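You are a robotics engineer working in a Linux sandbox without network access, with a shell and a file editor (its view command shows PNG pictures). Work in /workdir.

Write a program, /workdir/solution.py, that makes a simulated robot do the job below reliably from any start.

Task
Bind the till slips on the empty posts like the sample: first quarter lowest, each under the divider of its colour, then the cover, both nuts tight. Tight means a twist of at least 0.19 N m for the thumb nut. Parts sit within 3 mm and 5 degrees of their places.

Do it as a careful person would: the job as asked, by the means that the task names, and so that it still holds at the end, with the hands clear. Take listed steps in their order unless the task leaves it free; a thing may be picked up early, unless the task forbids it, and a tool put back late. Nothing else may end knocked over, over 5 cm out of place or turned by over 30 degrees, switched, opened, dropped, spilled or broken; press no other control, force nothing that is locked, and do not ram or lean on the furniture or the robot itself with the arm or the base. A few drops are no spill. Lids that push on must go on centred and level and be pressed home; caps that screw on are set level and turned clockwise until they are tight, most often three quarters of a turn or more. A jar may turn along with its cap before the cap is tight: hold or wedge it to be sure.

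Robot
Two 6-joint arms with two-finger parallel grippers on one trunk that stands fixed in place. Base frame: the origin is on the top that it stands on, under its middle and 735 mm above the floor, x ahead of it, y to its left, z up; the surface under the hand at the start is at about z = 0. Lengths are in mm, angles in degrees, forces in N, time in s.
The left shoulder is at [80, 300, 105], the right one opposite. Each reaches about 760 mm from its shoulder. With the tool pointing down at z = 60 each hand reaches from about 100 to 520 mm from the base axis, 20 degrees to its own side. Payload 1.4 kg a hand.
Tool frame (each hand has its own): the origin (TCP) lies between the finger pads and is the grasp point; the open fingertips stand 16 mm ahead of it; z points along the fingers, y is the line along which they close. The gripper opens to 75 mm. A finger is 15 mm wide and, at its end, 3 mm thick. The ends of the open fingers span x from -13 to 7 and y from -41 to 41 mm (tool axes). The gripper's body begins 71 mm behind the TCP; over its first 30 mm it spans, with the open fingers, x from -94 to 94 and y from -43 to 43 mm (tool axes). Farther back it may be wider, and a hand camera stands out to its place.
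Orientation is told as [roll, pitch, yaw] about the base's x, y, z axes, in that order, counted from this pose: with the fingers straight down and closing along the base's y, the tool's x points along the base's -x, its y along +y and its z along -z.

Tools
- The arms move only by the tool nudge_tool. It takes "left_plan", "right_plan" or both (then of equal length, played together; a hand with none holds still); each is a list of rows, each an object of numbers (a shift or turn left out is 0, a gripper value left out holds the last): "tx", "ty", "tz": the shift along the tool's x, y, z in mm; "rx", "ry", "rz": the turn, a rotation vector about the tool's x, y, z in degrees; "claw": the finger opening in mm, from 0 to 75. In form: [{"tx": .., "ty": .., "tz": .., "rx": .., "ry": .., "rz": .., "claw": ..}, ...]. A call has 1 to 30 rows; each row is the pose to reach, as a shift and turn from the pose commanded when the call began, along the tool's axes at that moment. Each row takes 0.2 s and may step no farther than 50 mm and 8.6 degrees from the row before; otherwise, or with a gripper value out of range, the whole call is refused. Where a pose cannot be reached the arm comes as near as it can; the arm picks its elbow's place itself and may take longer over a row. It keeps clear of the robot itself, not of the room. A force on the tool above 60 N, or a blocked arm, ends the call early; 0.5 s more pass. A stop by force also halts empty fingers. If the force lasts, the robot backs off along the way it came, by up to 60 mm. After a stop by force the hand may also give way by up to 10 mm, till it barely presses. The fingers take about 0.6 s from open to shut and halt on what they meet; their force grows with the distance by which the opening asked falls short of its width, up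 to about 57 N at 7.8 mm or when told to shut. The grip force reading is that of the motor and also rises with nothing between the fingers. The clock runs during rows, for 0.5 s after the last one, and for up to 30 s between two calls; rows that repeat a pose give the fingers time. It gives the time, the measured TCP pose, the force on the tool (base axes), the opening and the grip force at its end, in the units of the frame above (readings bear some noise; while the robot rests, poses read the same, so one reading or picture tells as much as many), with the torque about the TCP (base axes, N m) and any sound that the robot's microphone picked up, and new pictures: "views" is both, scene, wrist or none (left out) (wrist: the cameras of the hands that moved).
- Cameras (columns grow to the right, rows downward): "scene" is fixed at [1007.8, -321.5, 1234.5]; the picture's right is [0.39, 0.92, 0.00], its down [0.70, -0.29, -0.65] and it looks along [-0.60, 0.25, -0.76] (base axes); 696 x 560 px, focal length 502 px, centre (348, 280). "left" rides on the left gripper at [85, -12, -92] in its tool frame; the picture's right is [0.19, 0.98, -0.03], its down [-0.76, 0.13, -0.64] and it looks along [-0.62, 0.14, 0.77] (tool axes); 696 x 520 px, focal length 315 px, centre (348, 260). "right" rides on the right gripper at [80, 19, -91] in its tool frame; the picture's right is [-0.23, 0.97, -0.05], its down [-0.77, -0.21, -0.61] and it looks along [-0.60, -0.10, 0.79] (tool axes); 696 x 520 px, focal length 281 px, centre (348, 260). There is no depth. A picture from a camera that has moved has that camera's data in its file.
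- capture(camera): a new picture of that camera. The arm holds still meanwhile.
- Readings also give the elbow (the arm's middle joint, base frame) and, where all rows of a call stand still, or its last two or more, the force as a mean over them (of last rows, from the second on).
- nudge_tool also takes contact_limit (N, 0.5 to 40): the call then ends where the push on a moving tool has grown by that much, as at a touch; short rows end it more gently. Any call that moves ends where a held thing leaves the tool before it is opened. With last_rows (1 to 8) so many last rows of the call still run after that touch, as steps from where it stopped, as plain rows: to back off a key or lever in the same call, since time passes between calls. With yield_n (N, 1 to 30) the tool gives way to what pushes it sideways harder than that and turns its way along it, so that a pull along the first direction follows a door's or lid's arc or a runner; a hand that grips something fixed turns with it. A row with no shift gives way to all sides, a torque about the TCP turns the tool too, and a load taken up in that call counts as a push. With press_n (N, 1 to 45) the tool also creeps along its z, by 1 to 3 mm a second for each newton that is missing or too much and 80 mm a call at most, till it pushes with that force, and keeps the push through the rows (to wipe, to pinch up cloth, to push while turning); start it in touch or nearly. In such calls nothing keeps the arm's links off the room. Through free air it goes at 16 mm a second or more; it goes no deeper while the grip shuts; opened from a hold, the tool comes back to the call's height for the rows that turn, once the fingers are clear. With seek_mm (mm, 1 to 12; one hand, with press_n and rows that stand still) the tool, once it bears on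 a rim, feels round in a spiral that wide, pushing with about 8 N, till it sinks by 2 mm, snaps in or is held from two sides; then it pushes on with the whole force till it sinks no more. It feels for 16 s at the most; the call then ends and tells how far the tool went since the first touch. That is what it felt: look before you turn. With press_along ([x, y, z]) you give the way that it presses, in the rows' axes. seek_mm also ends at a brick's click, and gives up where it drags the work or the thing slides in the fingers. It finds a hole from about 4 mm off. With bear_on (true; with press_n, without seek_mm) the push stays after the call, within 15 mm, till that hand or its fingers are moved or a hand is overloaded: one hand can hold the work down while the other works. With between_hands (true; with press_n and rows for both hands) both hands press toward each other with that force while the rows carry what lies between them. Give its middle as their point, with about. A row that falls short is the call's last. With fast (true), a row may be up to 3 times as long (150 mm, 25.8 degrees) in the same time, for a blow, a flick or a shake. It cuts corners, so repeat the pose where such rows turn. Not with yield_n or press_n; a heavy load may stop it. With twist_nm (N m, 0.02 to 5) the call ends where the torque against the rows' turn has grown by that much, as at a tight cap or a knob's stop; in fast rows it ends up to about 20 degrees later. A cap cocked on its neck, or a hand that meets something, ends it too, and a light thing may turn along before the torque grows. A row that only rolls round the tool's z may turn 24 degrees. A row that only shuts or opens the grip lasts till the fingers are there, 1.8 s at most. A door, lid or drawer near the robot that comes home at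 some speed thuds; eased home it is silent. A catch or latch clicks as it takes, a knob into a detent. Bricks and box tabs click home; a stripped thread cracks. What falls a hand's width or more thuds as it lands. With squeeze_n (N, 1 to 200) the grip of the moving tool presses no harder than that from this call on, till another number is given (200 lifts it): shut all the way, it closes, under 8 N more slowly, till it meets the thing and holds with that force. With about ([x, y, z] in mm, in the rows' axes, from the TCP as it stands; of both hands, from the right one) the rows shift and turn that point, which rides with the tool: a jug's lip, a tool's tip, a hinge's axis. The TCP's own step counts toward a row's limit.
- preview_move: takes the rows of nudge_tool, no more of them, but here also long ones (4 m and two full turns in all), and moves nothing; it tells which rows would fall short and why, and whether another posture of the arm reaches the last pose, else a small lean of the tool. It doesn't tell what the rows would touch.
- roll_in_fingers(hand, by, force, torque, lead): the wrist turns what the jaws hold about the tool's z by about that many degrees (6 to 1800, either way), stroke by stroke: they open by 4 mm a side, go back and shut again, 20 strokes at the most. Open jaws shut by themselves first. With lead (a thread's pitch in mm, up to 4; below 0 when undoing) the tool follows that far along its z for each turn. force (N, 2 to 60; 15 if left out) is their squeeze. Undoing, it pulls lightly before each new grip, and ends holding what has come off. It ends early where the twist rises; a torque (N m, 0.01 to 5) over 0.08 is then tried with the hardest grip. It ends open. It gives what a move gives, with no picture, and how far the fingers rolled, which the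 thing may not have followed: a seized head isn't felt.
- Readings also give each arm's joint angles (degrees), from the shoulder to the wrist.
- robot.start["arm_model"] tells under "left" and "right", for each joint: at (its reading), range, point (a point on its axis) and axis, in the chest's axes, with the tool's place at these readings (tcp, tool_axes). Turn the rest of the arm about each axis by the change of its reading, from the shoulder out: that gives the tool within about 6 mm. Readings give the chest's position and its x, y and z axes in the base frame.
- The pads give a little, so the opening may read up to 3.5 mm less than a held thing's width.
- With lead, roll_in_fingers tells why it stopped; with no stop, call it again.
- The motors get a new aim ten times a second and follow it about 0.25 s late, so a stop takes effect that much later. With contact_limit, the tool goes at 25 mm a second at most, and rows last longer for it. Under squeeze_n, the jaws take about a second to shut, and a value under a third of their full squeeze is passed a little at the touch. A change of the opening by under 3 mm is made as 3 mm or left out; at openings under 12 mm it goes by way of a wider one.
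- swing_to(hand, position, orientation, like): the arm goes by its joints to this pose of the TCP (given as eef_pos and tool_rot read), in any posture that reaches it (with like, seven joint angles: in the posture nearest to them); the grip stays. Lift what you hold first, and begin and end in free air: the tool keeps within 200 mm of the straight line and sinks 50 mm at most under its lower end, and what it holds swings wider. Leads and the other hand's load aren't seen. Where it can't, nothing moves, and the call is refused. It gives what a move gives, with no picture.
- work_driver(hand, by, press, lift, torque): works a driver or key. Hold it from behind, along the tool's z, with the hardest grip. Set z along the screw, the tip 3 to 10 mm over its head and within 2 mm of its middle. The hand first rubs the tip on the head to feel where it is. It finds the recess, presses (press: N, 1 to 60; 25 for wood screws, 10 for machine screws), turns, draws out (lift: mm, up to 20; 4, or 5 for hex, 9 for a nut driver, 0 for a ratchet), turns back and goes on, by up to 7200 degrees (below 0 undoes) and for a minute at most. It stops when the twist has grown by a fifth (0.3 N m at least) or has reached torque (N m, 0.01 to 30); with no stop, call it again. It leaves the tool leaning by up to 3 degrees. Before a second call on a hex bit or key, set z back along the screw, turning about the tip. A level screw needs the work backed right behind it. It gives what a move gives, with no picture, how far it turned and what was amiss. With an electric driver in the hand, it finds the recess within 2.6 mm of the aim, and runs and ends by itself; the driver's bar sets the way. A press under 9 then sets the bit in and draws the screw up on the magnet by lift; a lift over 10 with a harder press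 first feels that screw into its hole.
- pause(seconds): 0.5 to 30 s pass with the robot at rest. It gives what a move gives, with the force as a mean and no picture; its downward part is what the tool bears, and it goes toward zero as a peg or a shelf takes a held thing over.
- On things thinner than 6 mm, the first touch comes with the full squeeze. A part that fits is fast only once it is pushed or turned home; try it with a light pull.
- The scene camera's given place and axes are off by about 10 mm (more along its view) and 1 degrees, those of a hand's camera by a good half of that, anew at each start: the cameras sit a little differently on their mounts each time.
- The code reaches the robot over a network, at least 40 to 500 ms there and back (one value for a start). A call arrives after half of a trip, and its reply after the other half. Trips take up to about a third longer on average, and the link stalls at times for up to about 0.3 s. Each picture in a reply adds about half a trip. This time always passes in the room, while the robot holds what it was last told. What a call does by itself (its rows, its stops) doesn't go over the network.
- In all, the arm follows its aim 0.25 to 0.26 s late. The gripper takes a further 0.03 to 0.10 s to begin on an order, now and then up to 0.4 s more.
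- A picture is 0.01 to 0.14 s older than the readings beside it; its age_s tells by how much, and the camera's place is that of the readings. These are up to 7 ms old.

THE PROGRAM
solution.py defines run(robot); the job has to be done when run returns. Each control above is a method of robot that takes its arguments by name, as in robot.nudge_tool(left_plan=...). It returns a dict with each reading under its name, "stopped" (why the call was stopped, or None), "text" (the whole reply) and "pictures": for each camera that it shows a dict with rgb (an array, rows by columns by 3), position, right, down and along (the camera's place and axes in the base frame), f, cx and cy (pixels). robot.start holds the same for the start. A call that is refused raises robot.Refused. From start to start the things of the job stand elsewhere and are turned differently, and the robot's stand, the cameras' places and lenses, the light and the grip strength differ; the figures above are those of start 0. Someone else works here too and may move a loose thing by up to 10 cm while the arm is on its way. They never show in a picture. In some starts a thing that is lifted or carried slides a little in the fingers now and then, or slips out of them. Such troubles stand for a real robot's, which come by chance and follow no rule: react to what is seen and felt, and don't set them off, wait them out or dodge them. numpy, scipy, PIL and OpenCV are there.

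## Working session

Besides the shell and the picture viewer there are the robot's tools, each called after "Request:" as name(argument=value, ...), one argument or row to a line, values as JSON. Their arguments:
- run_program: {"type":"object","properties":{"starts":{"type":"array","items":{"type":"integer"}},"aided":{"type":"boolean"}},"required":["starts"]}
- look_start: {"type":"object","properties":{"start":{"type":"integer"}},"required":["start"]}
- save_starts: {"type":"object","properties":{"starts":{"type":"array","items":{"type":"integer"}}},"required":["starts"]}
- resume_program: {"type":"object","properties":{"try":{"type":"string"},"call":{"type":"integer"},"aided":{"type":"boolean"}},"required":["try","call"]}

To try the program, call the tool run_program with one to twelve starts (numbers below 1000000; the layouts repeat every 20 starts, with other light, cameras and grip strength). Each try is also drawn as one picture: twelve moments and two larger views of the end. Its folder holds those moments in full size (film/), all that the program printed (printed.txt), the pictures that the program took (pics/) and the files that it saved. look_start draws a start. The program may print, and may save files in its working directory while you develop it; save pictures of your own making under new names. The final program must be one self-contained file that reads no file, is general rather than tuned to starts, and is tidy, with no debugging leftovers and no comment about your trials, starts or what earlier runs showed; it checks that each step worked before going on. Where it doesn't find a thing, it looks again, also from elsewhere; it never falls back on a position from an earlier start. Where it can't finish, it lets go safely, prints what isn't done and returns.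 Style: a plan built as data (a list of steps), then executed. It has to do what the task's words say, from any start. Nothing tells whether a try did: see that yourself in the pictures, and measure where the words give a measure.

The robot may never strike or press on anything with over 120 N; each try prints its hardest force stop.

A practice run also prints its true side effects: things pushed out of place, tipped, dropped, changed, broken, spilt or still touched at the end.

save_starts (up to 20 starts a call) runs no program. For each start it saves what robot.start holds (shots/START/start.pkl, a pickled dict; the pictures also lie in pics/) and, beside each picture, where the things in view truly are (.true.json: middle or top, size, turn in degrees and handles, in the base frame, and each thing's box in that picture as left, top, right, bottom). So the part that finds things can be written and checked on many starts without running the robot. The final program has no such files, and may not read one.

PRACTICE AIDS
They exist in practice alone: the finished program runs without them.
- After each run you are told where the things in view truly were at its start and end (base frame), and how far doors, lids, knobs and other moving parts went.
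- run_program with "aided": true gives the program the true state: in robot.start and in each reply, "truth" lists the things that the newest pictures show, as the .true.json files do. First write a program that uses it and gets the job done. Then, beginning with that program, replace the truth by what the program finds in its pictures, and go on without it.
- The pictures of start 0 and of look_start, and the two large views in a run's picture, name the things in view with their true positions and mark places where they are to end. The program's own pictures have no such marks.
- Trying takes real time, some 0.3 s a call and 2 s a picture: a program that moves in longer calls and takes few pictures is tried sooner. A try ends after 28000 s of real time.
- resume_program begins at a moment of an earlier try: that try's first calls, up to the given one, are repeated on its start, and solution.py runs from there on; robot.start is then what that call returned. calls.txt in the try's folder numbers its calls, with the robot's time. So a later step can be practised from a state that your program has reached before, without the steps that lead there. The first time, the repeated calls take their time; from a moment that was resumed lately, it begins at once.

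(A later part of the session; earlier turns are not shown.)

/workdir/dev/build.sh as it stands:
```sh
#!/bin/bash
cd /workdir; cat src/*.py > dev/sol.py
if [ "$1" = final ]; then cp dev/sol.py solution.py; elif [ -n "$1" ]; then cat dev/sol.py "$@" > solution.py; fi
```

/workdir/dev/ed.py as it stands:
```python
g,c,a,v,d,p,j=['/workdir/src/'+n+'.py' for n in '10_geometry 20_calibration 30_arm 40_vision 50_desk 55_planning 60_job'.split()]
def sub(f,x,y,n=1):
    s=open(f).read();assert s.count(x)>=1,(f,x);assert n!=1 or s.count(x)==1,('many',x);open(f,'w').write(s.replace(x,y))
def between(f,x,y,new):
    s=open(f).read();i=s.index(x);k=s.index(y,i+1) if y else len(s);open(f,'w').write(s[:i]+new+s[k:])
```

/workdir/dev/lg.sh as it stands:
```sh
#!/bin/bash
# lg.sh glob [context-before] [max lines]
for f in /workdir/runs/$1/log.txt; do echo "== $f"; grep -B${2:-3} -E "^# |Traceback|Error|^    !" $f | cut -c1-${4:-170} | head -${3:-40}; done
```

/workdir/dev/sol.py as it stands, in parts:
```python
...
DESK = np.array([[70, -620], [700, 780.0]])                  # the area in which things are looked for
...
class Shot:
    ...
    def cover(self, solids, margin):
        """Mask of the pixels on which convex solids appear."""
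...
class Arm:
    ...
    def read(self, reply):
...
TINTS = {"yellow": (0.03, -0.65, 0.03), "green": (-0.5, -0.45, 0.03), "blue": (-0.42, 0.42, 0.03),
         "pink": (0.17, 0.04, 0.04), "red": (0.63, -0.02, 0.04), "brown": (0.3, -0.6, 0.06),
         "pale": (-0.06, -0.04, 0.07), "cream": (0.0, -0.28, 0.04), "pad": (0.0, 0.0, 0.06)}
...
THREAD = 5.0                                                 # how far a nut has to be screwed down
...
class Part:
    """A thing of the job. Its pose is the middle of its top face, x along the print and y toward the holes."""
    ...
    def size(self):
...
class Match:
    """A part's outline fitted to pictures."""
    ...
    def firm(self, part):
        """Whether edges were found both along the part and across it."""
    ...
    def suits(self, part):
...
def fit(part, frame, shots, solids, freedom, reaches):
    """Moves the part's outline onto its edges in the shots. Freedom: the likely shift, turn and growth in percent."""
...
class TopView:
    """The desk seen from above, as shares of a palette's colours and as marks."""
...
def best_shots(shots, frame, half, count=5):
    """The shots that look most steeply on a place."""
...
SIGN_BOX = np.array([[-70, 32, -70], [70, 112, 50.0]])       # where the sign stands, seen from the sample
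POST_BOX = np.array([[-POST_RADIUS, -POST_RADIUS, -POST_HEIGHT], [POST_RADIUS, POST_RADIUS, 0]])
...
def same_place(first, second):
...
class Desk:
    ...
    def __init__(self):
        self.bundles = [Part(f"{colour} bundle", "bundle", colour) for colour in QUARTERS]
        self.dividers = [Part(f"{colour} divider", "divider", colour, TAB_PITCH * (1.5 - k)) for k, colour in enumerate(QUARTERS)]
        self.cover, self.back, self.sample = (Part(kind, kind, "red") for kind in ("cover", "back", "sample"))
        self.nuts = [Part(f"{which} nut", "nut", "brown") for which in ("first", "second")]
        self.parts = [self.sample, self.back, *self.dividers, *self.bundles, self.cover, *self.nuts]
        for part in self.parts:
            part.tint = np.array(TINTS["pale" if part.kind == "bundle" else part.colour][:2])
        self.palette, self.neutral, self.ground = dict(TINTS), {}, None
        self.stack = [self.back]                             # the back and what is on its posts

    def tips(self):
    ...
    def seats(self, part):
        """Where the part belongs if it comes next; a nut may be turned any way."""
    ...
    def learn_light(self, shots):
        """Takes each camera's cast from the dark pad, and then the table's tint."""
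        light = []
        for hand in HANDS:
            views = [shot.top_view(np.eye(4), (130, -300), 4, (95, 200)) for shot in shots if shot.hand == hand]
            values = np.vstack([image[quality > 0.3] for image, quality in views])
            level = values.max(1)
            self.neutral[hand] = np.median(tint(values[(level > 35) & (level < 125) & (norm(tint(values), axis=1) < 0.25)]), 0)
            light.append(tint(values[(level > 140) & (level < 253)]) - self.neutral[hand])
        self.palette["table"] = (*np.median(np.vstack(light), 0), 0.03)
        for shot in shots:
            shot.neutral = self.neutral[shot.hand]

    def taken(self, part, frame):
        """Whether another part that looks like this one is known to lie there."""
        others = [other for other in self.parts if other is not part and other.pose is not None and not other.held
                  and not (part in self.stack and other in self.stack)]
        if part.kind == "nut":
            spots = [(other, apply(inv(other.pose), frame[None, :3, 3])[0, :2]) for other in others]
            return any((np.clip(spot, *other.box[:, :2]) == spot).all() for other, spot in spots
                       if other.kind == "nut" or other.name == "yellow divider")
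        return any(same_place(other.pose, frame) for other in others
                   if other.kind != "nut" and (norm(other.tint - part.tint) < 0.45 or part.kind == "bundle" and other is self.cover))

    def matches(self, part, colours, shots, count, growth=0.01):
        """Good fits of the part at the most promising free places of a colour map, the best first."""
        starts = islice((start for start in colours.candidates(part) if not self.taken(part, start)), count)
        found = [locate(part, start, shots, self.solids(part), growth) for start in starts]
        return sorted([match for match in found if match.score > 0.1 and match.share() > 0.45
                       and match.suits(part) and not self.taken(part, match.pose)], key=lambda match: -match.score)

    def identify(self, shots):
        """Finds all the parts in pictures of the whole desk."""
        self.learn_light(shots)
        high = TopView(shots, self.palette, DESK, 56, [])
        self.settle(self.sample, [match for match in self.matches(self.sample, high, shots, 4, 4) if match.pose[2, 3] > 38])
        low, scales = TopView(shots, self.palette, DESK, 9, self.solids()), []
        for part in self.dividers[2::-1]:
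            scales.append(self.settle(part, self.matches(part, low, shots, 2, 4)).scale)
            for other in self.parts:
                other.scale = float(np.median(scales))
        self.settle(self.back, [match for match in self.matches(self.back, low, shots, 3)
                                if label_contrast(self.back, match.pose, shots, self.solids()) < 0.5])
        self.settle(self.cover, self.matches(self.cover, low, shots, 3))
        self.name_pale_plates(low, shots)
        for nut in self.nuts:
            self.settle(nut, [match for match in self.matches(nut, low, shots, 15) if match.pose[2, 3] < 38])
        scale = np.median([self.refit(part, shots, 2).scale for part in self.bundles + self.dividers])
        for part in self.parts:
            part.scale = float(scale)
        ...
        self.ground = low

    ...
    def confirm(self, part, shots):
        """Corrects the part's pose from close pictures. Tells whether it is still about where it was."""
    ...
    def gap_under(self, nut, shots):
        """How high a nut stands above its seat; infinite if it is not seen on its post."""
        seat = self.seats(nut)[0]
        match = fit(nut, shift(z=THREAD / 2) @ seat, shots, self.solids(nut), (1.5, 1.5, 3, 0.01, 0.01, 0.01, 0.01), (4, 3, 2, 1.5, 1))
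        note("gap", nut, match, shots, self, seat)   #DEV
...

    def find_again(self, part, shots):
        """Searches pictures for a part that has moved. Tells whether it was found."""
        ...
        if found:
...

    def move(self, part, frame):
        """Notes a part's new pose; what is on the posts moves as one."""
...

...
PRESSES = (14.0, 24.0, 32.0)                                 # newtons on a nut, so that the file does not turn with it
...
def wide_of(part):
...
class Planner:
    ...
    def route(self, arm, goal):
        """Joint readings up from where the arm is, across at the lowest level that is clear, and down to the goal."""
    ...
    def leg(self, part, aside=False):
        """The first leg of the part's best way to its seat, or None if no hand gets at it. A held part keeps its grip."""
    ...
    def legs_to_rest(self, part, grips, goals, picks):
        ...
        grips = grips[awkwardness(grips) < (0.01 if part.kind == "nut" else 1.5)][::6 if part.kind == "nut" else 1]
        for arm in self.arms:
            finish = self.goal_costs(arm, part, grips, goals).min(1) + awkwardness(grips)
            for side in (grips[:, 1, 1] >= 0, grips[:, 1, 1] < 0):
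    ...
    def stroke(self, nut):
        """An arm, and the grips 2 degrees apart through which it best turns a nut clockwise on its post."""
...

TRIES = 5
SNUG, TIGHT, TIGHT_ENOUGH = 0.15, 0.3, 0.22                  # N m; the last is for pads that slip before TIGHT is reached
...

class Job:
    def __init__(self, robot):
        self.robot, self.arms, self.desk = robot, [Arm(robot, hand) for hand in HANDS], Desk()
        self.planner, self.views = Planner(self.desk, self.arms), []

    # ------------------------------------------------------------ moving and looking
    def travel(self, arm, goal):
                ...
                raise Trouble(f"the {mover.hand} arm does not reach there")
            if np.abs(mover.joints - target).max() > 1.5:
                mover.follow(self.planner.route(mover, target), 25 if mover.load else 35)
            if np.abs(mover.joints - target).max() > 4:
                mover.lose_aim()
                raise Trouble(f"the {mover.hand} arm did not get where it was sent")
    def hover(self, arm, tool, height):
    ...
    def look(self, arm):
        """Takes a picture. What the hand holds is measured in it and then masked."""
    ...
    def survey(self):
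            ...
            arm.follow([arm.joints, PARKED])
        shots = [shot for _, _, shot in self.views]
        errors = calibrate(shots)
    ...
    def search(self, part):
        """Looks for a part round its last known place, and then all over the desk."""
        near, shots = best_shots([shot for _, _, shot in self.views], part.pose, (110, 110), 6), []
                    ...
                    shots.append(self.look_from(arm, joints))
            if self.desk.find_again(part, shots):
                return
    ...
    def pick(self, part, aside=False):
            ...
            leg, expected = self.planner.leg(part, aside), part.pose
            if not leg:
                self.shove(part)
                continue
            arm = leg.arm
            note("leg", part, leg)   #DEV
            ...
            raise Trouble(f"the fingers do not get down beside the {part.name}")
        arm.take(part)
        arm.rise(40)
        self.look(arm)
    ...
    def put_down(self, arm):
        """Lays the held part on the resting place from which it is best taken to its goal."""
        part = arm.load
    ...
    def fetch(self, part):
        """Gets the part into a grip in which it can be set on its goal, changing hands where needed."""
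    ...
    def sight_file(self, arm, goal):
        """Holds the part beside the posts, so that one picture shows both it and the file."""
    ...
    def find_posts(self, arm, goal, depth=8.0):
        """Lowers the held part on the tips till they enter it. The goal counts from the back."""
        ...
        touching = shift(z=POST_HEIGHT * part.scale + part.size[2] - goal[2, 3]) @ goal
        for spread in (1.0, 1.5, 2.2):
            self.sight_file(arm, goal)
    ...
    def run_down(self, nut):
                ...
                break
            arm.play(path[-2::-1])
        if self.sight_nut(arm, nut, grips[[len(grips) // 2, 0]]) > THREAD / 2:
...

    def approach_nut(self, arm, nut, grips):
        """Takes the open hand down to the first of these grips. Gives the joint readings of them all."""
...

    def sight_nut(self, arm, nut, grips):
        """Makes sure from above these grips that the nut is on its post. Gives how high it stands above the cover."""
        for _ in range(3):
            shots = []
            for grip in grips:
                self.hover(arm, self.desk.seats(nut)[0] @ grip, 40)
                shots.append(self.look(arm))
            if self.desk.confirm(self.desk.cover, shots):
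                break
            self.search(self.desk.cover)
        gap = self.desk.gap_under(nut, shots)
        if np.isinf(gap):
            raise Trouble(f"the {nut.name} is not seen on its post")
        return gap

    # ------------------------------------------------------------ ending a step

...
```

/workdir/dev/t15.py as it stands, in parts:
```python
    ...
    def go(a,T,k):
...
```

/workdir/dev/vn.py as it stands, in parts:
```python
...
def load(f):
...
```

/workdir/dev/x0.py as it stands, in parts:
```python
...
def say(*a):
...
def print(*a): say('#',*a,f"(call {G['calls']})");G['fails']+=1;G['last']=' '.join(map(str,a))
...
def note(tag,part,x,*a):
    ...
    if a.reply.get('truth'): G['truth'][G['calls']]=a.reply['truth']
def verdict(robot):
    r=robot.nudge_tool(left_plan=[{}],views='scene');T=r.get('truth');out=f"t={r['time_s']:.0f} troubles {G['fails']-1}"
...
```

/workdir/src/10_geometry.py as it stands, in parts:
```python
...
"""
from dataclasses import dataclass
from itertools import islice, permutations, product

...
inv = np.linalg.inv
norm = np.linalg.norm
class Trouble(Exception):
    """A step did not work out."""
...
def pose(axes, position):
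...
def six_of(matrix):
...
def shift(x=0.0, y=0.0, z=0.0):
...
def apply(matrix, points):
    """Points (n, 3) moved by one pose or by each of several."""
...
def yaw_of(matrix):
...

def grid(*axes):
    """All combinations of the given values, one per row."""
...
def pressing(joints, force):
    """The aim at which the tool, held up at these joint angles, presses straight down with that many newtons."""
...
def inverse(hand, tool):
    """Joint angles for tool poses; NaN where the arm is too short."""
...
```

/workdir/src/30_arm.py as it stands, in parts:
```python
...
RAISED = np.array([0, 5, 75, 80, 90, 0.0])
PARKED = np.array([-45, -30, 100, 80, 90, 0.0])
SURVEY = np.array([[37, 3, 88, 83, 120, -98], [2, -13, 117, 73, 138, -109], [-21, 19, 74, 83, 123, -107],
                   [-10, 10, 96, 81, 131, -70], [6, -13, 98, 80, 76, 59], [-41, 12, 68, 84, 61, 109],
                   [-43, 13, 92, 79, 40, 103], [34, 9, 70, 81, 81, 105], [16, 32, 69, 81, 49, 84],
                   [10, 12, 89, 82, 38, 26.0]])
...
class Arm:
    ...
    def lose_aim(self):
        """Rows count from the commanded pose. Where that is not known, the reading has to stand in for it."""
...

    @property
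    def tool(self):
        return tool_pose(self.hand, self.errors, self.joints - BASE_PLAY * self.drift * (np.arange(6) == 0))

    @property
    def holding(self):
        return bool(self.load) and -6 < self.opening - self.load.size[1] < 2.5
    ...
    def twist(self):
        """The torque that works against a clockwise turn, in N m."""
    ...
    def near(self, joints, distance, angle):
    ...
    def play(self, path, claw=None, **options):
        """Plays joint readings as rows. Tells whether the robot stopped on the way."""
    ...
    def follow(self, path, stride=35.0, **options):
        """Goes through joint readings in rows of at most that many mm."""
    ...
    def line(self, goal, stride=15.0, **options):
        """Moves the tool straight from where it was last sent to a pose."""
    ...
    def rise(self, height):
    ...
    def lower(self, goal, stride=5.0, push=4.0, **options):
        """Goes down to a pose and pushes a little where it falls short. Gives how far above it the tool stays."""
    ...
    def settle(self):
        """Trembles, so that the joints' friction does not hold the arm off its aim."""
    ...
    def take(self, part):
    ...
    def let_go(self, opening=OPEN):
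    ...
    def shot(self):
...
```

```bash
cd /workdir/dev && cat > e2.py <<'E'
from ed import *
sub(g,"from itertools import islice,","from itertools import cycle, islice,")
# ---- desk
sub(d,'''        for part in self.parts:
            part.tint = np.array(TINTS["pale" if part.kind == "bundle" else part.colour][:2])
        self.palette, self.neutral, self.ground = dict(TINTS), {}, None
''','''        self.palette, self.neutral, self.ground = {}, {}, None
''')
sub(d,'''        self.palette["table"] = (*np.median(np.vstack(light), 0), 0.03)''','''        self.palette = dict(TINTS, table=(*np.median(np.vstack(light), 0), 0.03))''')
sub(d,'''        self.learn_light(shots)
''','''        for part in self.parts:
            part.pose, part.scale = None, 1.0
            part.tint = np.array(TINTS["pale" if part.kind == "bundle" else part.colour][:2])
        self.learn_light(shots)
''')
between(d,"    def taken(self","    def matches",'''    def taken(self, part, frame):
        """Whether something that could be mistaken for the part is known to lie there."""
        hidden = self.stack if part.threaded else self.stack[:self.stack.index(self.top())]
        others = [other for other in self.parts if other.pose is not None and not other.held and other not in [part, *hidden]]
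        if part.kind != "nut":
            return any(same_place(other.pose, frame) for other in others if other.kind != "nut" and (
                norm(other.tint - part.tint) < 0.45 or other.threaded or part.kind == "bundle" and other is self.cover))
        solids = [(other.pose, other.box) for other in others if other in (*self.nuts, self.sample, self.dividers[0])]
        spots = [(apply(inv(place), frame[None, :3, 3])[0, :2], box[:, :2])
                 for place, box in solids + [(tip, 4 * POST_BOX) for tip in self.tips()]]
        return any((np.clip(spot, *box) == spot).all() for spot, box in spots)

''')
between(d,"    def find_again","    def move",'''    def sits(self, part, shots):
        """Tells whether a part that was last known over its seat is seen on it. If so, it belongs to the file."""
        seat = self.seats(part)[0]
        if part.threaded or norm((part.pose - seat)[:2, 3]) > 15:
            return False
        shots = best_shots(shots, seat, part.size / 2)
        if part.kind == "nut":
            if not self.confirm(self.cover, shots) or self.gap_under(part, shots) > 2 * THREAD:
                return False
            part.pose = self.seats(part)[0]
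            self.stack += [part] * (part not in self.stack)
            return True
        bound = replace(part, threaded=True)
        match = fit(bound, seat, shots, self.solids(part), (5, 5, 1.5, 0.01, 0.01, 4, 0.01), (6, 4, 3, 2, 1.5, 1))
        note("sits", bound, match, shots, self, seat)   #DEV
        part.threaded = match.firm(bound) and match.suits(part) and abs((match.pose - seat)[2, 3]) < 3.5
        if part.threaded:
            part.pose = seat
            self.stack.append(part)
            self.move(part, match.pose)
        return part.threaded

    def find_again(self, part, shots):
        """Searches pictures for a part that has moved; a nut may have fallen on the cover. Tells whether it was found."""
        nut, top = part.kind == "nut", self.top()
        for height in [9] * (part is not top) + [top.pose[2, 3] + nut * part.size[2]] * (nut or part is top):
            colours = TopView(shots, self.palette, DESK, height, [(self.sample.pose, box) for box in (self.sample.box, SIGN_BOX)])
            found = [match for match in self.matches(part, colours, shots, 12 if nut else 4)
                     if match.firm(part) and abs(match.pose[2, 3] - height) < (5 if part is top else 25)]
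            if found:
                best = max(found, key=lambda match: match.score - 4 * norm(match.tint - part.tint) * (not nut))
                note("found", part, best, shots, self)   #DEV
                if nut and part in self.stack:
                    self.stack.remove(part)
                self.move(part, best.pose)
                return True
        return False

''')
sub(g,"from dataclasses import dataclass","from dataclasses import dataclass, replace")
# ---- job
between(j,"TRIES = 5","class Job",'''TRIES = 8
SNUG = 0.15                                                  # N m by which the twist has grown once a nut bears on the cover
TIGHT, TIGHT_ENOUGH = 0.37, 0.29                             # readings, friction included; the second is for pads that slip
PECKS = grid(*[np.arange(-4, 4.1, 0.25)] * 2)                # where a hole may be felt for, round the aim


''')
sub(j,'''        self.planner, self.views = Planner(self.desk, self.arms), []
''','''        self.planner, self.views, self.picked_at = Planner(self.desk, self.arms), [], None
        self.swings = cycle((0, 9, -9))                      # a survey that is repeated looks from other places
''')
between(j,"            if np.abs(mover.joints - target).max() > 1.5:","                mover.lose_aim()",'''            if mover.aim_unsure:
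                mover.settle()
            if np.abs(mover.joints - target).max() > 1.5:
                mover.follow(self.planner.route(mover, target), 25 if mover.load else 35)
            if not mover.near(target, 20, 4):
''')
between(j,"        for arm in self.arms:\n            arm.settle()","        shots = [shot for",'''        self.views, swing = [], next(self.swings) * (np.arange(6) == 0)
        for arm in self.arms:
            arm.settle()
            arm.follow([arm.joints, RAISED, PARKED])
        for arm in self.arms:
            for joints in SURVEY + swing:
                arm.follow([arm.joints, joints])
                self.views.append((arm, joints, arm.shot()))
            arm.follow([arm.joints, PARKED])
''')
sub(j,"            if self.desk.find_again(part, shots):","            if self.desk.find_again(part, shots) or self.desk.sits(part, shots):")
sub(j,'''        arm.take(part)
        arm.rise(40)''','''        self.picked_at = part.pose
        arm.take(part)
        arm.rise(40)''')
sub(j,'''        if not leg:
            raise Trouble(f"there is no room to lay the {part.name} down")
        place = leg.place
''','''        place = leg.place if leg else self.picked_at
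''')
sub(j,"from which it is best taken to its goal.","from which it is best taken to its goal, or else where it lay.")
between(j,"        for spread in (1.0","    def approach_nut",'''        for doubt in (1.3, 1.7, 2.2):
            self.sight_file(arm, goal)
            tool, stray, odds = self.desk.back.pose @ touching @ arm.grip, np.zeros(2), bell(PECKS / doubt)
            self.hover(arm, tool, 15)
            for _ in range(7):
                spot = PECKS[odds.argmax()]
                aim = shift(*(spot - stray)) @ tool
                arm.line(shift(z=5) @ aim, 4)
                arm.settle()
                over = six_of(inv(tool) @ shift(*spot) @ tool)   #DEV
                short = arm.lower(shift(z=-depth) @ aim, 1.2, push=0.0)
                note("peck", part, arm, short, tool, over)   #DEV
                if short < depth - 2.8:
                    return aim @ inv(arm.grip) @ inv(touching) @ goal
                felt = (arm.tool - tool)[:2, 3]
                stray, odds = stray + (felt - spot) / 2, odds * (1 - 0.85 * bell(PECKS - felt))
            arm.rise(20)
        raise Trouble(f"the {part.name} does not go on the posts")

    def bind(self, part):
        """Threads a part on the posts and takes it down as far as it goes."""
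        if part in self.desk.stack:
            return
        arm, goal = self.fetch(part)
        seat = shift(z=THREAD if part.kind == "nut" else 1) @ self.find_posts(arm, goal)
        for _ in range(3):
            short = arm.lower(seat @ arm.grip, 3.0, contact_limit=14)
            note("seat", part, arm, short, seat @ arm.grip)   #DEV
            if short < 8:
                break
            arm.settle()
        if (part.pose - self.desk.tips()[0])[2, 3] > part.size[2] - 3:
            raise Trouble(f"the {part.name} does not go down the posts")
        arm.let_go(wide_of(part))
        arm.rise(40)
        if not self.desk.sits(part, [self.look(arm)]):
            self.search(part)
        if part not in self.desk.stack:
            raise Trouble(f"the {part.name} does not sit on the file")

    # ------------------------------------------------------------ the nuts

    def run_down(self, nut):
        """Turns a nut in long strokes till it begins to bear on the cover."""
        self.bind(nut)
        arm, grips = self.planner.stroke(nut)
        self.sight_nut(arm, nut, grips)
        path = self.approach_nut(arm, nut, grips[::4])
        for _ in range(int(10 * 180 / len(grips))):
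            self.grip_nut(arm, nut, path[0], PRESSES[0])
            arm.play(pressing(path[1:], PRESSES[0]), twist_nm=SNUG)
            snug = arm.reply["stopped"] or arm.twist > 0.2
            turned(arm, nut, "stroke")   #DEV
            self.free_nut(arm, nut)
            if snug:
                break
            arm.follow([inverse(arm.hand, arm.aim), path[-2]])
            arm.play(path[-3::-1])
        if self.sight_nut(arm, nut, grips) > THREAD / 2:
            raise Trouble(f"the {nut.name} has not come down to the cover")

    def tighten(self, nut):
        """Turns a nut by small steps till the twist is high enough. Presses harder if the file turns along."""
        press = PRESSES[1]
        for wanted in [TIGHT] * 8 + [TIGHT_ENOUGH] * 4:
            arm, grips = self.planner.stroke(nut)
            before, path = self.desk.back.pose, self.approach_nut(arm, nut, grips[:25:2])
            self.grip_nut(arm, nut, path[0], press)
            tight = any(self.wring(arm, joints, wanted) for joints in pressing(path[1:], press))
            self.free_nut(arm, nut)
            gap = self.sight_nut(arm, nut, grips)
            if tight and gap < THREAD / 2:
                return
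            if abs(yaw_of(inv(before) @ self.desk.back.pose)) > 4:
                press = PRESSES[2]
        raise Trouble(f"the {nut.name} does not get tight")

    @staticmethod
    def wring(arm, joints, wanted):
        """Turns on to these joint readings. Tells whether two readings in a row then show the wanted twist."""
        for _ in range(2):
            arm.play(joints[None])
            turned(arm, arm.load, "wring")   #DEV
            if arm.twist < wanted:
                return False
            wanted -= 0.05
        return True

    @staticmethod
    def grip_nut(arm, nut, joints, press):
        arm.take(nut)
        arm.follow([joints, pressing(joints, press)], 10)

    def free_nut(self, arm, nut):
        """Takes the press and the twist off a nut, and lets go."""
        arm.follow([inverse(arm.hand, arm.aim), arm.joints], 15)
        arm.let_go(wide_of(nut) + 6)
        nut.pose = self.desk.seats(nut)[0]

''')
between(j,"    def sight_nut","    # ------------------------------------------------------------ ending",'''    def sight_nut(self, arm, nut, grips):
        """Makes sure from above these grips that the nut is on its post. Gives how high it stands above the cover."""
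        for grip in grips[::len(grips) // 2]:
            self.hover(arm, self.desk.seats(nut)[0] @ grip, 40)
            shots = [self.look(arm)]
            if not self.desk.confirm(self.desk.cover, shots):
                self.search(self.desk.cover)
                continue
            gap = self.desk.gap_under(nut, shots)
            if np.isfinite(gap):
                return gap
        self.search(nut)
        raise Trouble(f"the {nut.name} is not seen on its post")

''')
sub('/workdir/dev/x0.py',"def verdict(robot):",'''def turned(a,nut,tag):
    N=[x for x in a.reply.get('truth') or [] if x['name']=='thumb nut' and norm(x['centre'][:2]-nut.pose[:2,3])<25];B=[x['yaw'] for x in a.reply.get('truth') or [] if x['name']=='file cover']
    say('   ',tag,a.twist,'lag %.1f'%(inverse(a.hand,a.aim)-a.joints)[5],'hand %.1f'%yaw_of(a.tool),'nut',[x['yaw'] for x in N],'file',B,'F',a.reply[a.hand+'_ft_force'],bool(a.reply['stopped']),'call',G['calls'])
def verdict(robot):''')
E
python e2.py && cd .. && dev/build.sh && grep -n "inverse(self.hand, self.aim)\|inverse(arm.hand, arm.aim)" src/* | cut -c1-140; cat dev/plan.sh
```

```text
src/30_arm.py:126:        start = tool_pose(self.hand, self.errors, inverse(self.hand, self.aim))
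src/30_arm.py:133:        return self.follow(self.column(inverse(self.hand, self.aim))[:int(height / LIFT_STEP) + 1], 12)
src/30_arm.py:145:        goal = inverse(self.hand, self.aim)
src/30_arm.py:155:        self.play(inverse(self.hand, self.aim)[None], claw=opening)
src/30_arm.py:170:        self.play([inverse(self.hand, self.aim)] * 2, views="wrist")
src/55_planning.py:99:        columns = [arm.column(joints) for joints in (inverse(arm.hand, arm.aim), goal)]
src/60_job.py:228:            arm.follow([inverse(arm.hand, arm.aim), path[-2]])
src/60_job.py:267:        arm.follow([inverse(arm.hand, arm.aim), arm.joints], 15)
cd /workdir; python3 dev/t15.py "$@" > /tmp/o.txt; python3 - <<'EOF'
import re
for l in open('/tmp/o.txt'):
    x=l.strip().split(' | ');y='|'.join(s for s in x[1:] if re.search(r'!!|SHOVE|\((1[3-9]|[2-9]\d)\)',s))
    if y: print(x[0],y)
EOF
```

```bash
cd /workdir/dev && cat > e3.py <<'E'
from ed import *
sub(a,"inverse(self.hand, self.aim)","self.aimed",0);sub(p,"inverse(arm.hand, arm.aim)","arm.aimed")
sub(a,'''    @property
    def holding''','''    @property
    def aimed(self):
        return inverse(self.hand, self.aim)

    @property
    def holding''')
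sub(j,'''            arm.follow([inverse(arm.hand, arm.aim), path[-2]])
            arm.play(path[-3::-1])''','''            arm.play(path[-2::-1])''')
sub(j,"inverse(arm.hand, arm.aim)","arm.aimed")
sub(d,"or other.threaded or","or other in self.stack or")
sub(g,'''def grid(*axes):''','''def bell(offsets):
    return np.exp(-np.sum(offsets ** 2, -1) / 2)


def grid(*axes):''')
sub(j,'''        self.search(nut)
        raise Trouble(f"the {nut.name} is not seen on its post")
''','''        shots = self.search(nut)
        if nut not in self.desk.stack:
            raise Trouble(f"the {nut.name} has left its post")
        return self.desk.gap_under(nut, shots)
''')
sub(j,'''self.desk.sits(part, shots):
                return
''','''self.desk.sits(part, shots):
                return shots
''')
sub(j,"and then all over the desk.","and then all over the desk. Gives the pictures.")
sub(d,'''        match = fit(nut, shift(z=THREAD / 2) @ seat, shots, self.solids(nut), (1.5, 1.5, 3, 0.01, 0.01, 0.01, 0.01), (4, 3, 2, 1.5, 1))''',
'''        match = fit(nut, shift(z=THREAD / 2) @ seat, best_shots(shots, seat, nut.size / 2), self.solids(nut),
                    (1.5, 1.5, 3, 0.01, 0.01, 0.01, 0.01), (4, 3, 2, 1.5, 1))''')
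E
python e3.py && cd .. && dev/build.sh && cat > dev/t27.py <<'E'
from vn import *
n=0
for f in sorted(glob.glob('/workdir/runs/02[45]*/n*.pkl')):
    r=pickle.load(open(f,'rb'))
    if r['tag']=='confirm' and r['part']['name'] in r['stack']:
        p=Part('','','');p.__dict__.update(r['part']);m=Match(**r['match']);n+=1
        if not m.suits(p) or abs((m.pose-p.pose)[2,3])>2: print(f[14:],p.name,np.round(m.tint,2).tolist(),np.round(p.tint,2).tolist(),(m.pose-p.pose)[2,3].round(1))
print(n)
E
python dev/t27.py; time bash dev/plan.sh
```

```text
024_start100/n011.pkl yellow divider [0.04, -0.58] [0.03, -0.65] 2.4
024_start100/n016.pkl yellow divider [0.03, -0.54] [0.03, -0.65] -2.1
252
103 pB SHOVE left [578. 538.  20.] [525. 518.  20.] lean 28 [-25.  59.  43.  50.  89.  -3.] L-15/7
114 fN L0/28(38) L0/7 Sl69/14
real	2m5.999s
user	3m35.949s
sys	0m18.408s
```

```bash
cd /workdir && dev/build.sh dev/x0.py && python -c "import ast;ast.parse(open('solution.py').read())" && python -m pyflakes dev/sol.py 2>&1 | grep -v -E "'(note|say|remark|turned|G)'" | head
```

```text
python3.13: No module named pyflakes
```

Request:
run_program(
  starts=[108,109,110,111],
  aided=true,
)

```text
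start 108: the program ran to its end; ended at 1042 s after 458 calls; force stops 0; side effects: none; picture: runs/026_start108/film.png
truly, at the start (base frame, mm): file back middle [401.0, 175.0, 26.0], turned -179.0 degrees; yellow slip bundle middle [521.0, 400.0, -2.0], turned -8.0 degrees; yellow divider middle [291.0, -37.0, 2.0], turned -36.0 degrees; green slip bundle middle [576.0, 564.0, -2.0], turned 82.0 degrees; green divider middle [485.0, -103.0, 7.0], turned -43.0 degrees; blue slip bundle middle [498.0, 48.0, -2.0], turned -5.0 degrees; blue divider middle [306.0, 55.0, 3.0], turned 134.0 degrees; pink slip bundle middle [574.0, 250.0, -2.0], turned 97.0 degrees; pink divider middle [234.0, -129.0, 2.0], turned -80.0 degrees; file cover middle [483.0, -70.0, 4.0], turned 20.0 degrees; thumb nut middle [580.0, -45.0, -4.0], turned 73.0 degrees; thumb nut middle [415.0, 334.0, 0.0], turned -40.0 degrees; black desk pad middle [420.0, 183.0, -8.0], turned 85.0 degrees; finished slip file middle [390.0, 447.0, 28.0], turned 82.0 degrees; sample sign middle [319.0, 458.0, 44.0], turned 85.0 degrees; wooden rest middle [480.0, -107.0, -2.0], turned -88.0 degrees
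truly, at the end (base frame, mm): file back middle [401.0, 175.0, 26.0], turned -178.0 degrees; yellow slip bundle middle [401.0, 176.0, 4.0], turned -178.0 degrees; yellow divider middle [396.0, 175.0, 10.0], turned -179.0 degrees; green slip bundle middle [401.0, 176.0, 15.0], turned -178.0 degrees; green divider middle [395.0, 176.0, 21.0], turned -178.0 degrees; blue slip bundle middle [401.0, 176.0, 27.0], turned -178.0 degrees; pink slip bundle middle [402.0, 175.0, 38.0], turned -178.0 degrees; pink divider middle [396.0, 174.0, 44.0], turned -178.0 degrees; file cover middle [209.0, 43.0, -8.0], turned 90.0 degrees; thumb nut middle [580.0, -45.0, -4.0], turned 73.0 degrees; thumb nut middle [415.0, 334.0, 0.0], turned -40.0 degrees; sample sign middle [319.0, 458.0, 44.0], turned 85.0 degrees; finished slip file middle [390.0, 447.0, 28.0], turned 82.0 degrees; black desk pad middle [420.0, 183.0, -8.0], turned 85.0 degrees
not done: bind the cover; set the first nut on its post; run | t=1041 troubles 9 bad ['blue divider?', 'pink slip bundle', 'file cover'] nuts [[-171, 226, 4], [-20, -158, 8]]

start 109: the program ran to its end; ended at 1333 s after 597 calls; force stops 0; side effects: none; picture: runs/026_start109/film.png
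truly, at the start (base frame, mm): file back middle [336.0, 230.0, 37.0], turned 146.0 degrees; yellow slip bundle middle [473.0, 466.0, 7.0], turned 5.0 degrees; yellow divider middle [291.0, 57.0, 13.0], turned 174.0 degrees; green slip bundle middle [474.0, 358.0, 7.0], turned -4.0 degrees; green divider middle [445.0, -57.0, 16.0], turned -41.0 degrees; blue slip bundle middle [463.0, 39.0, 7.0], turned 0.0 degrees; blue divider middle [291.0, -42.0, 13.0], turned -178.0 degrees; pink slip bundle middle [477.0, 566.0, 7.0], turned -178.0 degrees; pink divider middle [239.0, -108.0, 14.0], turned -16.0 degrees; file cover middle [462.0, -41.0, 13.0], turned 1.0 degrees; thumb nut middle [524.0, 147.0, 9.0], turned -67.0 degrees; thumb nut middle [537.0, 281.0, 9.0], turned -142.0 degrees; black desk pad middle [385.0, 201.0, 0.0], turned 88.0 degrees; finished slip file middle [341.0, 456.0, 39.0], turned 85.0 degrees; sample sign middle [268.0, 464.0, 57.0], turned 88.0 degrees; wooden rest middle [458.0, -88.0, 7.0], turned 88.0 degrees
truly, at the end (base frame, mm): file back middle [336.0, 235.0, 37.0], turned 147.0 degrees; yellow slip bundle middle [336.0, 235.0, 13.0], turned 147.0 degrees; yellow divider middle [331.0, 239.0, 19.0], turned 147.0 degrees; green slip bundle middle [336.0, 235.0, 25.0], turned 147.0 degrees; green divider middle [331.0, 239.0, 32.0], turned 147.0 degrees; blue slip bundle middle [336.0, 235.0, 38.0], turned 147.0 degrees; blue divider middle [330.0, 238.0, 44.0], turned 147.0 degrees; pink slip bundle middle [336.0, 234.0, 51.0], turned 147.0 degrees; pink divider middle [331.0, 239.0, 57.0], turned 147.0 degrees; file cover middle [336.0, 235.0, 60.0], turned 147.0 degrees; thumb nut middle [361.0, 196.0, 68.0], turned 58.0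 degrees; thumb nut middle [290.0, 242.0, 68.0], turned -68.0 degrees; sample sign middle [268.0, 464.0, 57.0], turned 88.0 degrees; finished slip file middle [341.0, 456.0, 39.0], turned 85.0 degrees; black desk pad middle [385.0, 202.0, 0.0], turned 88.0 degrees
done: the slips are bound and both nuts are tight | t=1333 troubles 0 bad [] nuts [[-42, 19, 8], [42, 19, 8]]

start 110: the program ran to its end; ended at 587 s after 297 calls; force stops 0; side effects: none; picture: runs/026_start110/film.png
truly, at the start (base frame, mm): file back middle [362.0, 147.0, 35.0], turned -13.0 degrees; yellow slip bundle middle [490.0, 257.0, 4.0], turned 10.0 degrees; yellow divider middle [288.0, 8.0, 1.0], turned 29.0 degrees; green slip bundle middle [498.0, -53.0, 4.0], turned 9.0 degrees; green divider middle [412.0, -285.0, 7.0], turned -119.0 degrees; blue slip bundle middle [489.0, 470.0, 4.0], turned 154.0 degrees; blue divider middle [360.0, -126.0, 11.0], turned 157.0 degrees; pink slip bundle middle [491.0, 350.0, 4.0], turned 7.0 degrees; pink divider middle [286.0, -211.0, 10.0], turned -145.0 degrees; file cover middle [522.0, -146.0, 10.0], turned 7.0 degrees; thumb nut middle [614.0, 18.0, 2.0], turned 140.0 degrees; thumb nut middle [574.0, 137.0, 6.0], turned 146.0 degrees; finished slip file middle [353.0, 350.0, 37.0], turned 91.0 degrees; sample sign middle [278.0, 350.0, 50.0], turned 94.0 degrees; wooden rest middle [357.0, -161.0, 4.0], turned 94.0 degrees; wooden rest middle [529.0, -192.0, 4.0], turned 94.0 degrees
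truly, at the end (base frame, mm): file back middle [362.0, 147.0, 35.0], turned -13.0 degrees; yellow slip bundle middle [363.0, 146.0, 11.0], turned -13.0 degrees; yellow divider middle [369.0, 145.0, 17.0], turned -13.0 degrees; green slip bundle middle [362.0, 146.0, 23.0], turned -13.0 degrees; green divider middle [370.0, 145.0, 30.0], turned -13.0 degrees; blue slip bundle middle [363.0, 146.0, 36.0], turned -13.0 degrees; blue divider middle [227.0, -29.0, -3.0], turned -90.0 degrees; pink slip bundle middle [491.0, 350.0, 4.0], turned 7.0 degrees; pink divider middle [286.0, -211.0, 8.0], turned -145.0 degrees; file cover middle [522.0, -146.0, 10.0], turned 7.0 degrees; thumb nut middle [614.0, 18.0, 2.0], turned 140.0 degrees; thumb nut middle [574.0, 137.0, 6.0], turned 146.0 degrees; sample sign middle [278.0, 350.0, 50.0], turned 94.0 degrees; finished slip file middle [353.0, 350.0, 37.0], turned 91.0 degrees; wooden rest middle [357.0, -161.0, 4.0], turned 94.0 degrees
not done: bind the blue divider; bind the pink bundle; bind  | t=587 troubles 8 bad ['blue divider', 'pink slip bundle', 'pink divider', 'file cover'] nuts [[275, -69, -8], [209, 38, -4]]

start 111: the program ran to its end; ended at 1486 s after 678 calls; force stops 0; side effects: none; picture: runs/026_start111/film.png
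truly, at the start (base frame, mm): file back middle [405.0, -69.0, 32.0], turned -43.0 degrees; yellow slip bundle middle [499.0, 114.0, 5.0], turned 177.0 degrees; yellow divider middle [257.0, -304.0, 10.0], turned -178.0 degrees; green slip bundle middle [530.0, 317.0, 5.0], turned -161.0 degrees; green divider middle [527.0, -243.0, 11.0], turned 68.0 degrees; blue slip bundle middle [480.0, -232.0, 5.0], turned -5.0 degrees; blue divider middle [259.0, -199.0, 11.0], turned -58.0 degrees; pink slip bundle middle [514.0, 198.0, 5.0], turned 2.0 degrees; pink divider middle [299.0, -389.0, 11.0], turned -170.0 degrees; file cover middle [469.0, -317.0, 10.0], turned -9.0 degrees; thumb nut middle [468.0, 22.0, 7.0], turned -24.0 degrees; thumb nut middle [404.0, 23.0, 7.0], turned 111.0 degrees; finished slip file middle [397.0, 215.0, 34.0], turned 80.0 degrees; sample sign middle [323.0, 229.0, 49.0], turned 83.0 degrees; wooden rest middle [303.0, -305.0, 5.0], turned 87.0 degrees; wooden rest middle [463.0, -364.0, 5.0], turned 83.0 degrees
truly, at the end (base frame, mm): file back middle [391.0, -71.0, 32.0], turned -46.0 degrees; yellow slip bundle middle [391.0, -71.0, 10.0], turned -46.0 degrees; yellow divider middle [395.0, -76.0, 16.0], turned -46.0 degrees; green slip bundle middle [390.0, -71.0, 21.0], turned -46.0 degrees; green divider middle [394.0, -74.0, 27.0], turned -46.0 degrees; blue slip bundle middle [390.0, -71.0, 32.0], turned -46.0 degrees; blue divider middle [395.0, -75.0, 38.0], turned -46.0 degrees; pink slip bundle middle [390.0, -71.0, 43.0], turned -46.0 degrees; pink divider middle [394.0, -75.0, 49.0], turned -46.0 degrees; file cover middle [390.0, -70.0, 52.0], turned -46.0 degrees; thumb nut middle [429.0, -86.0, 59.0], turned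 12.0 degrees; thumb nut middle [377.0, -31.0, 59.0], turned -6.0 degrees; wooden rest middle [303.0, -306.0, 5.0], turned 87.0 degrees; sample sign middle [323.0, 229.0, 49.0], turned 82.0 degrees; finished slip file middle [397.0, 215.0, 34.0], turned 79.0 degrees; wooden rest middle [462.0, -363.0, 5.0], turned 82.0 degrees
done: the slips are bound and both nuts are tight | t=1486 troubles 0 bad [] nuts [[37, 17, 7], [-38, 18, 7]]
```

```bash
cd /workdir; dev/lg.sh "026*" 4 24 200
```

```text
== /workdir/runs/026_start108/log.txt
  7 sits yellow bundle [ 0.8 -0.8  1.3  0.0  0.0  0.1] sh 1.00 1.00 n 39 dt 0.02 
## bind the yellow divider call 94
    leg yellow divider left off 15 lean -7 roll 0 last False cost 4.4 at [291.6 -32.5   8.8] call 94
  8 confirm yellow divider [ 0.5  0.3 -0.1 -0.3  0.0  0.1] sh 1.00 1.00 n 55 dt 0.08 
    ! left 251.4 call 98 3 [-1.3 -0.1 -9.0  0.1 -0.9 -0.0] [51.1 41.2 66.6 70.2 86.9 16.3] 65.6 
--
    settle [-1.4 -0.8 -1.5  0.0 -0.2 -0.1] False
    down short -0.7 at [-1.5 -1.5  3.8] F [0.8, -0.6, 0.5]
  9 held yellow divider [-0.4 -1.6 -0.5  0.0 -0.0 -0.1] sh 0.94 0.94 n 49 dt 0.09 
    put short 3.8 at [-2.0 -1.4 -3.5] F [0.9, 0.0, 6.9]
    ! left 284.3 call 111 1 [-1.7 -5.6 -7.1  0.9 -0.1 -0.0] [-66.0  20.0 106.8  55.7  83.0 -79.6] 65.0 
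--
## bind the green bundle call 140
    leg green bundle left off 0 lean 28 roll 0 last False cost 6.4 at [585.2 561.7   9.5] call 140
 16 confirm green bundle [2.8 2.1 2.6 0.1 0.1 0.3] sh 1.00 1.00 n 60 dt 0.07 
    settle [ 0.1  1.6 -1.5 -0.2 -0.1  0.1] False
    ! left 362.5 call 146 3 [ 4.8  2.1 -8.8 -0.9  0.2 -0.4] [ -16.6   67.8   30.9   71.6  112.8 -115.8] 65.3 
    ! left 364.3 call 147 4 [  7.2   2.3 -11.4  -0.8   0.6  -0.5] [ -16.6   67.9   30.9   71.3  113.2 -115.7] 65.3 
    down short 9.5 at [ 5.1  3.1 -8.1] F [-2.2, -0.2, 2.5]
# bind the green bundle: the fingers do not get down beside the green bundle (call 147)
--
 17 confirm green bundle [-1.1 -2.2 -0.9  0.1  0.0 -1.1] sh 1.00 1.00 n 64 dt 0.06 
    settle [ 2.5  1.7 -4.1 -0.6 -0.0 -0.2] False
    settle [-0.7 -0.0  1.2  0.2 -0.0  0.3] False
== /workdir/runs/026_start109/log.txt
## run the first nut down call 402
 73 confirm cover [-0.2 -0.2 -0.2  0.0 -0.0  0.0] sh 0.77 1.00 n 40 dt 0.07 
 74 gap first nut [ 1.3 -0.3  3.6  0.0  0.0  0.0] sh 1.00 1.00 n 28 dt 0.13 
    settle [-0.5  2.0  1.2 -0.3 -0.2  0.3] False
    ! left 853.3 call 409 4 [  9.3 -13.9 -28.9   5.9   3.6   0.0] [ 13.0   8.2 105.3  65.1  90.5  95.5] 22.5 
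    ! left 864.0 call 410 26 [  7.2  16.0 -29.2  -6.2   3.6   0.8] [ 28.9   9.0 104.2  65.1  89.3 -96.7] 22.5 
    stroke 0.06 lag 0.3 hand 58.7 nut [-98.0] file [146.0] F [4.1, -2.8, 16.7] False call 410
    ! left 874.9 call 415 4 [  9.9 -14.3 -27.1   5.6   3.8   0.2] [ 13.0   8.6 105.3  65.0  90.3  95.3] 22.5 
    ! left 884.4 call 416 26 [  8.7  15.2 -27.0  -5.7   3.7   0.1] [ 28.8   9.4 104.3  65.1  89.5 -96.2] 22.5 
    stroke 0.08 lag -0.1 hand 59.3 nut [55.0] file [146.0] F [1.6, -0.9, 11.6] False call 416
    ! left 895.2 call 421 4 [  9.1 -13.9 -26.9   5.6   3.7   0.1] [ 12.9   8.5 105.4  65.0  90.4  95.3] 22.5 
    ! left 905.5 call 422 26 [  9.3  15.1 -27.0  -5.9   3.7   0.2] [ 28.6   9.2 104.5  64.8  89.4 -96.5] 22.5 
    stroke 0.1 lag 0.1 hand 59.2 nut [-153.0] file [146.0] F [2.8, -1.2, 12.2] False call 422
    ! left 916.4 call 427 4 [ 10.1 -13.6 -27.6   5.8   3.7   0.3] [ 13.1   8.3 105.5  64.9  90.4  95.3] 22.5 
    ! left 925.9 call 428 26 [  8.8  14.9 -27.5  -5.9   4.0   0.2] [ 28.9   9.1 104.5  64.9  89.7 -96.2] 22.5 
    stroke 0.04 lag -0.1 hand 59.1 nut [0.0] file [146.0] F [1.9, -1.9, 13.4] False call 428
    ! left 936.8 call 433 4 [  9.4 -13.3 -26.6   5.6   3.7   0.1] [ 13.0   8.4 105.6  64.9  90.4  95.4] 22.5 
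    ! left 946.7 call 434 26 [  9.8  14.4 -26.8  -5.7   4.0  -0.1] [ 28.7   9.3 104.5  64.9  89.8 -96.1] 22.5 
    stroke 0.11 lag -0.3 hand 59.4 nut [153.0] file [146.0] F [0.6, -1.2, 10.7] False call 434
    ! left 957.5 call 439 4 [  9.2 -14.7 -27.1   5.6   3.6   0.1] [ 13.0   8.7 105.2  65.1  90.5  95.4] 22.5 
    ! left 967.8 call 440 26 [ 10.2  14.9 -27.2  -5.9   4.2   0.2] [ 28.7   9.1 104.6  64.7  89.9 -96.4] 22.2 
    stroke 0.03 lag 0.0 hand 59.1 nut [-54.0] file [146.0] F [1.5, -0.7, 12.5] False call 440
    ! left 978.9 call 445 4 [  9.9 -13.4 -26.9   5.5   3.7   0.1] [ 13.1   8.5 105.4  65.1  90.4  95.4] 22.2 
    ! left 988.0 call 446 26 [ 10.2  14.9 -26.9  -5.9   4.2   0.1] [ 28.7   9.2 104.6  64.7  89.9 -96.3] 22.2 
== /workdir/runs/026_start110/log.txt
 28 confirm blue bundle [-2.3 -0.6 -0.2  0.2  0.3 -0.1] sh 1.00 1.00 n 63 dt 0.01 
    settle [-1.7  0.0 -3.1 -0.2 -0.3  0.1] False
    settle [ 1.0 -0.6  1.2  0.1  0.1 -0.1] False
    down short -1.0 at [-0.1  0.2  1.0] F [2.5, 1.1, 1.6]
    ! left 394.8 call 193 2 [ 2.0 -1.5  8.7  0.9  0.5 -0.3] [-18.9  53.6  44.2  80.6  85.3 -44.8] 61.2 
--
    put short 3.1 at [-0.1 -1.9 -3.1] F [0.3, 1.4, 4.0]
    leg blue divider left off 0 lean 0 roll 0 last True cost 0.5 at [233.9 -25.9  -0.4] call 238
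 38 confirm blue divider [ 0.8 -1.6 -0.8 -0.0 -0.1 -0.1] sh 1.00 1.00 n 64 dt 0.10 
    settle [ 0.5  0.4  0.2  0.0 -0.1 -0.2] False
    ! left 509.6 call 246 5 [  0.5   0.2 -10.6  -0.3  -0.2  -0.2] [ 64.1  33.4  86.0  63.1  90.3 -25.6] 72.0 
    down short 6.7 at [ 0.1  0.9 -3.7] F [0.4, -2.8, 7.1]
# bind the blue divider: the fingers do not get down beside the blue divider (call 246)
    leg blue divider left off 0 lean 0 roll 0 last True cost 0.5 at [232.3 -26.6  -1.2] call 246
 39 confirm blue divider [ 0.0  0.2 -0.2  0.2 -0.0  0.0] sh 0.98 1.00 n 64 dt 0.04 
    settle [-0.4  0.6  0.0  0.2 -0.1 -0.3] False
    ! left 519.9 call 253 5 [  0.4   0.3 -10.9  -0.1  -0.4  -0.3] [ 64.0  33.1  86.4  62.7  90.3 -25.6] 72.0 
    down short 7.0 at [-0.1  0.7 -4.0] F [0.5, -3.1, 5.8]
# bind the blue divider: the fingers do not get down beside the blue divider (call 253)
    leg blue divider left off 0 lean 0 roll 0 last True cost 0.5 at [232.5 -26.6  -1.4] call 253
 40 confirm blue divider [-0.0  0.0  0.2  0.0  0.0  0.0] sh 1.00 1.00 n 64 dt 0.10 
    settle [-0.5  0.1 -0.3  0.1 -0.1 -0.2] False
    ! left 530.1 call 260 5 [  0.4   0.8 -10.8  -0.2  -0.5  -0.2] [ 64.0  33.1  86.5  62.5  90.3 -25.6] 72.0 
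    down short 6.9 at [-0.3  0.8 -3.9] F [-1.1, 0.8, 5.5]
== /workdir/runs/026_start111/log.txt
## run the first nut down call 320
 65 confirm cover [ 0.7 -0.2  0.1  0.0  0.0 -0.1] sh 0.94 1.00 n 37 dt 0.07 
 66 gap first nut [-1.0  0.3  3.0  0.0 -0.0  0.0] sh 0.81 1.00 n 28 dt 0.24 
    settle [-0.9  0.1  1.2 -0.2 -0.0 -0.0] False
    ! right 714.1 call 327 5 [  4.5 -11.6 -40.5   5.9   4.3  -0.7] [  44.7   31.1   76.4   73.3   88.1 -104.1] 19.8 
    ! right 722.6 call 328 26 [  6.6   8.3 -40.1  -5.9   3.2  -0.4] [32.4 33.9 72.2 74.8 89.4 91.5] 19.8 
    stroke 0.05 lag 0.6 hand 122.6 nut [-110.0] file [-42.0] F [-0.4, -0.2, 13.4] False call 328
    ! right 734.5 call 333 5 [  8.9 -10.5 -38.8   5.8   4.4  -0.3] [  44.1   31.2   76.6   73.0   88.3 -104.3] 19.8 
    ! right 744.1 call 334 26 [  8.8   8.7 -38.4  -5.7   3.9  -0.4] [32.4 34.2 72.2 74.6 88.7 91.5] 19.6 
    stroke 0.07 lag 0.6 hand 122.6 nut [44.0] file [-41.0] F [3.9, 2.2, 14.3] False call 334
    ! right 756.2 call 339 5 [  7.6 -10.6 -38.2   5.6   4.2  -0.4] [  44.3   31.4   76.5   73.2   88.1 -104.3] 19.6 
    ! right 764.2 call 340 26 [  9.4   8.4 -37.8  -5.7   3.8  -0.8] [32.6 34.2 72.3 74.5 88.8 91.2] 19.6 
    stroke 0.07 lag 0.9 hand 123.0 nut [-163.0] file [-41.0] F [2.2, 0.9, 12.9] False call 340
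    ! right 776.0 call 345 5 [  8.2 -10.6 -38.5   5.8   4.4  -0.3] [  44.2   31.2   76.8   72.9   88.3 -104.2] 19.6 
    ! right 785.2 call 346 26 [ 11.6   7.4 -37.7  -6.0   3.9  -1.0] [32.8 33.7 73.2 73.9 88.7 91.3] 19.6 
    stroke 0.11 lag 0.8 hand 123.2 nut [-11.0] file [-41.0] F [-5.2, -3.3, 11.1] False call 346
    ! right 797.0 call 351 5 [  8.4  -9.9 -38.1   5.6   4.3  -0.4] [  44.2   31.3   76.7   73.1   88.2 -104.4] 19.8 
    ! right 807.5 call 352 26 [ 10.8   8.0 -37.6  -5.7   4.0  -0.8] [32.7 34.1 72.6 74.3 88.6 91.3] 19.8 
    stroke 0.01 lag 0.8 hand 123.0 nut [142.0] file [-41.0] F [3.1, 3.5, 11.9] False call 352
    ! right 819.2 call 357 5 [  7.2 -10.8 -38.4   5.7   4.3  -0.4] [  44.4   31.3   76.6   73.1   88.2 -104.2] 20.0 
    ! right 828.5 call 358 26 [ 10.7   8.0 -38.3  -5.9   3.8  -0.7] [32.7 33.9 72.7 74.2 88.8 91.5] 20.0 
    stroke 0.08 lag 0.6 hand 122.9 nut [-65.0] file [-41.0] F [3.6, 2.4, 12.9] False call 358
    ! right 840.2 call 363 5 [  7.4 -10.7 -38.1   5.8   4.4  -0.5] [  44.4   31.1   76.9   72.8   88.3 -104.3] 20.0 
    ! right 849.1 call 364 26 [ 10.7   8.0 -37.6  -5.7   3.8  -0.9] [32.7 34.1 72.5 74.4 88.8 91.3] 20.0 
```

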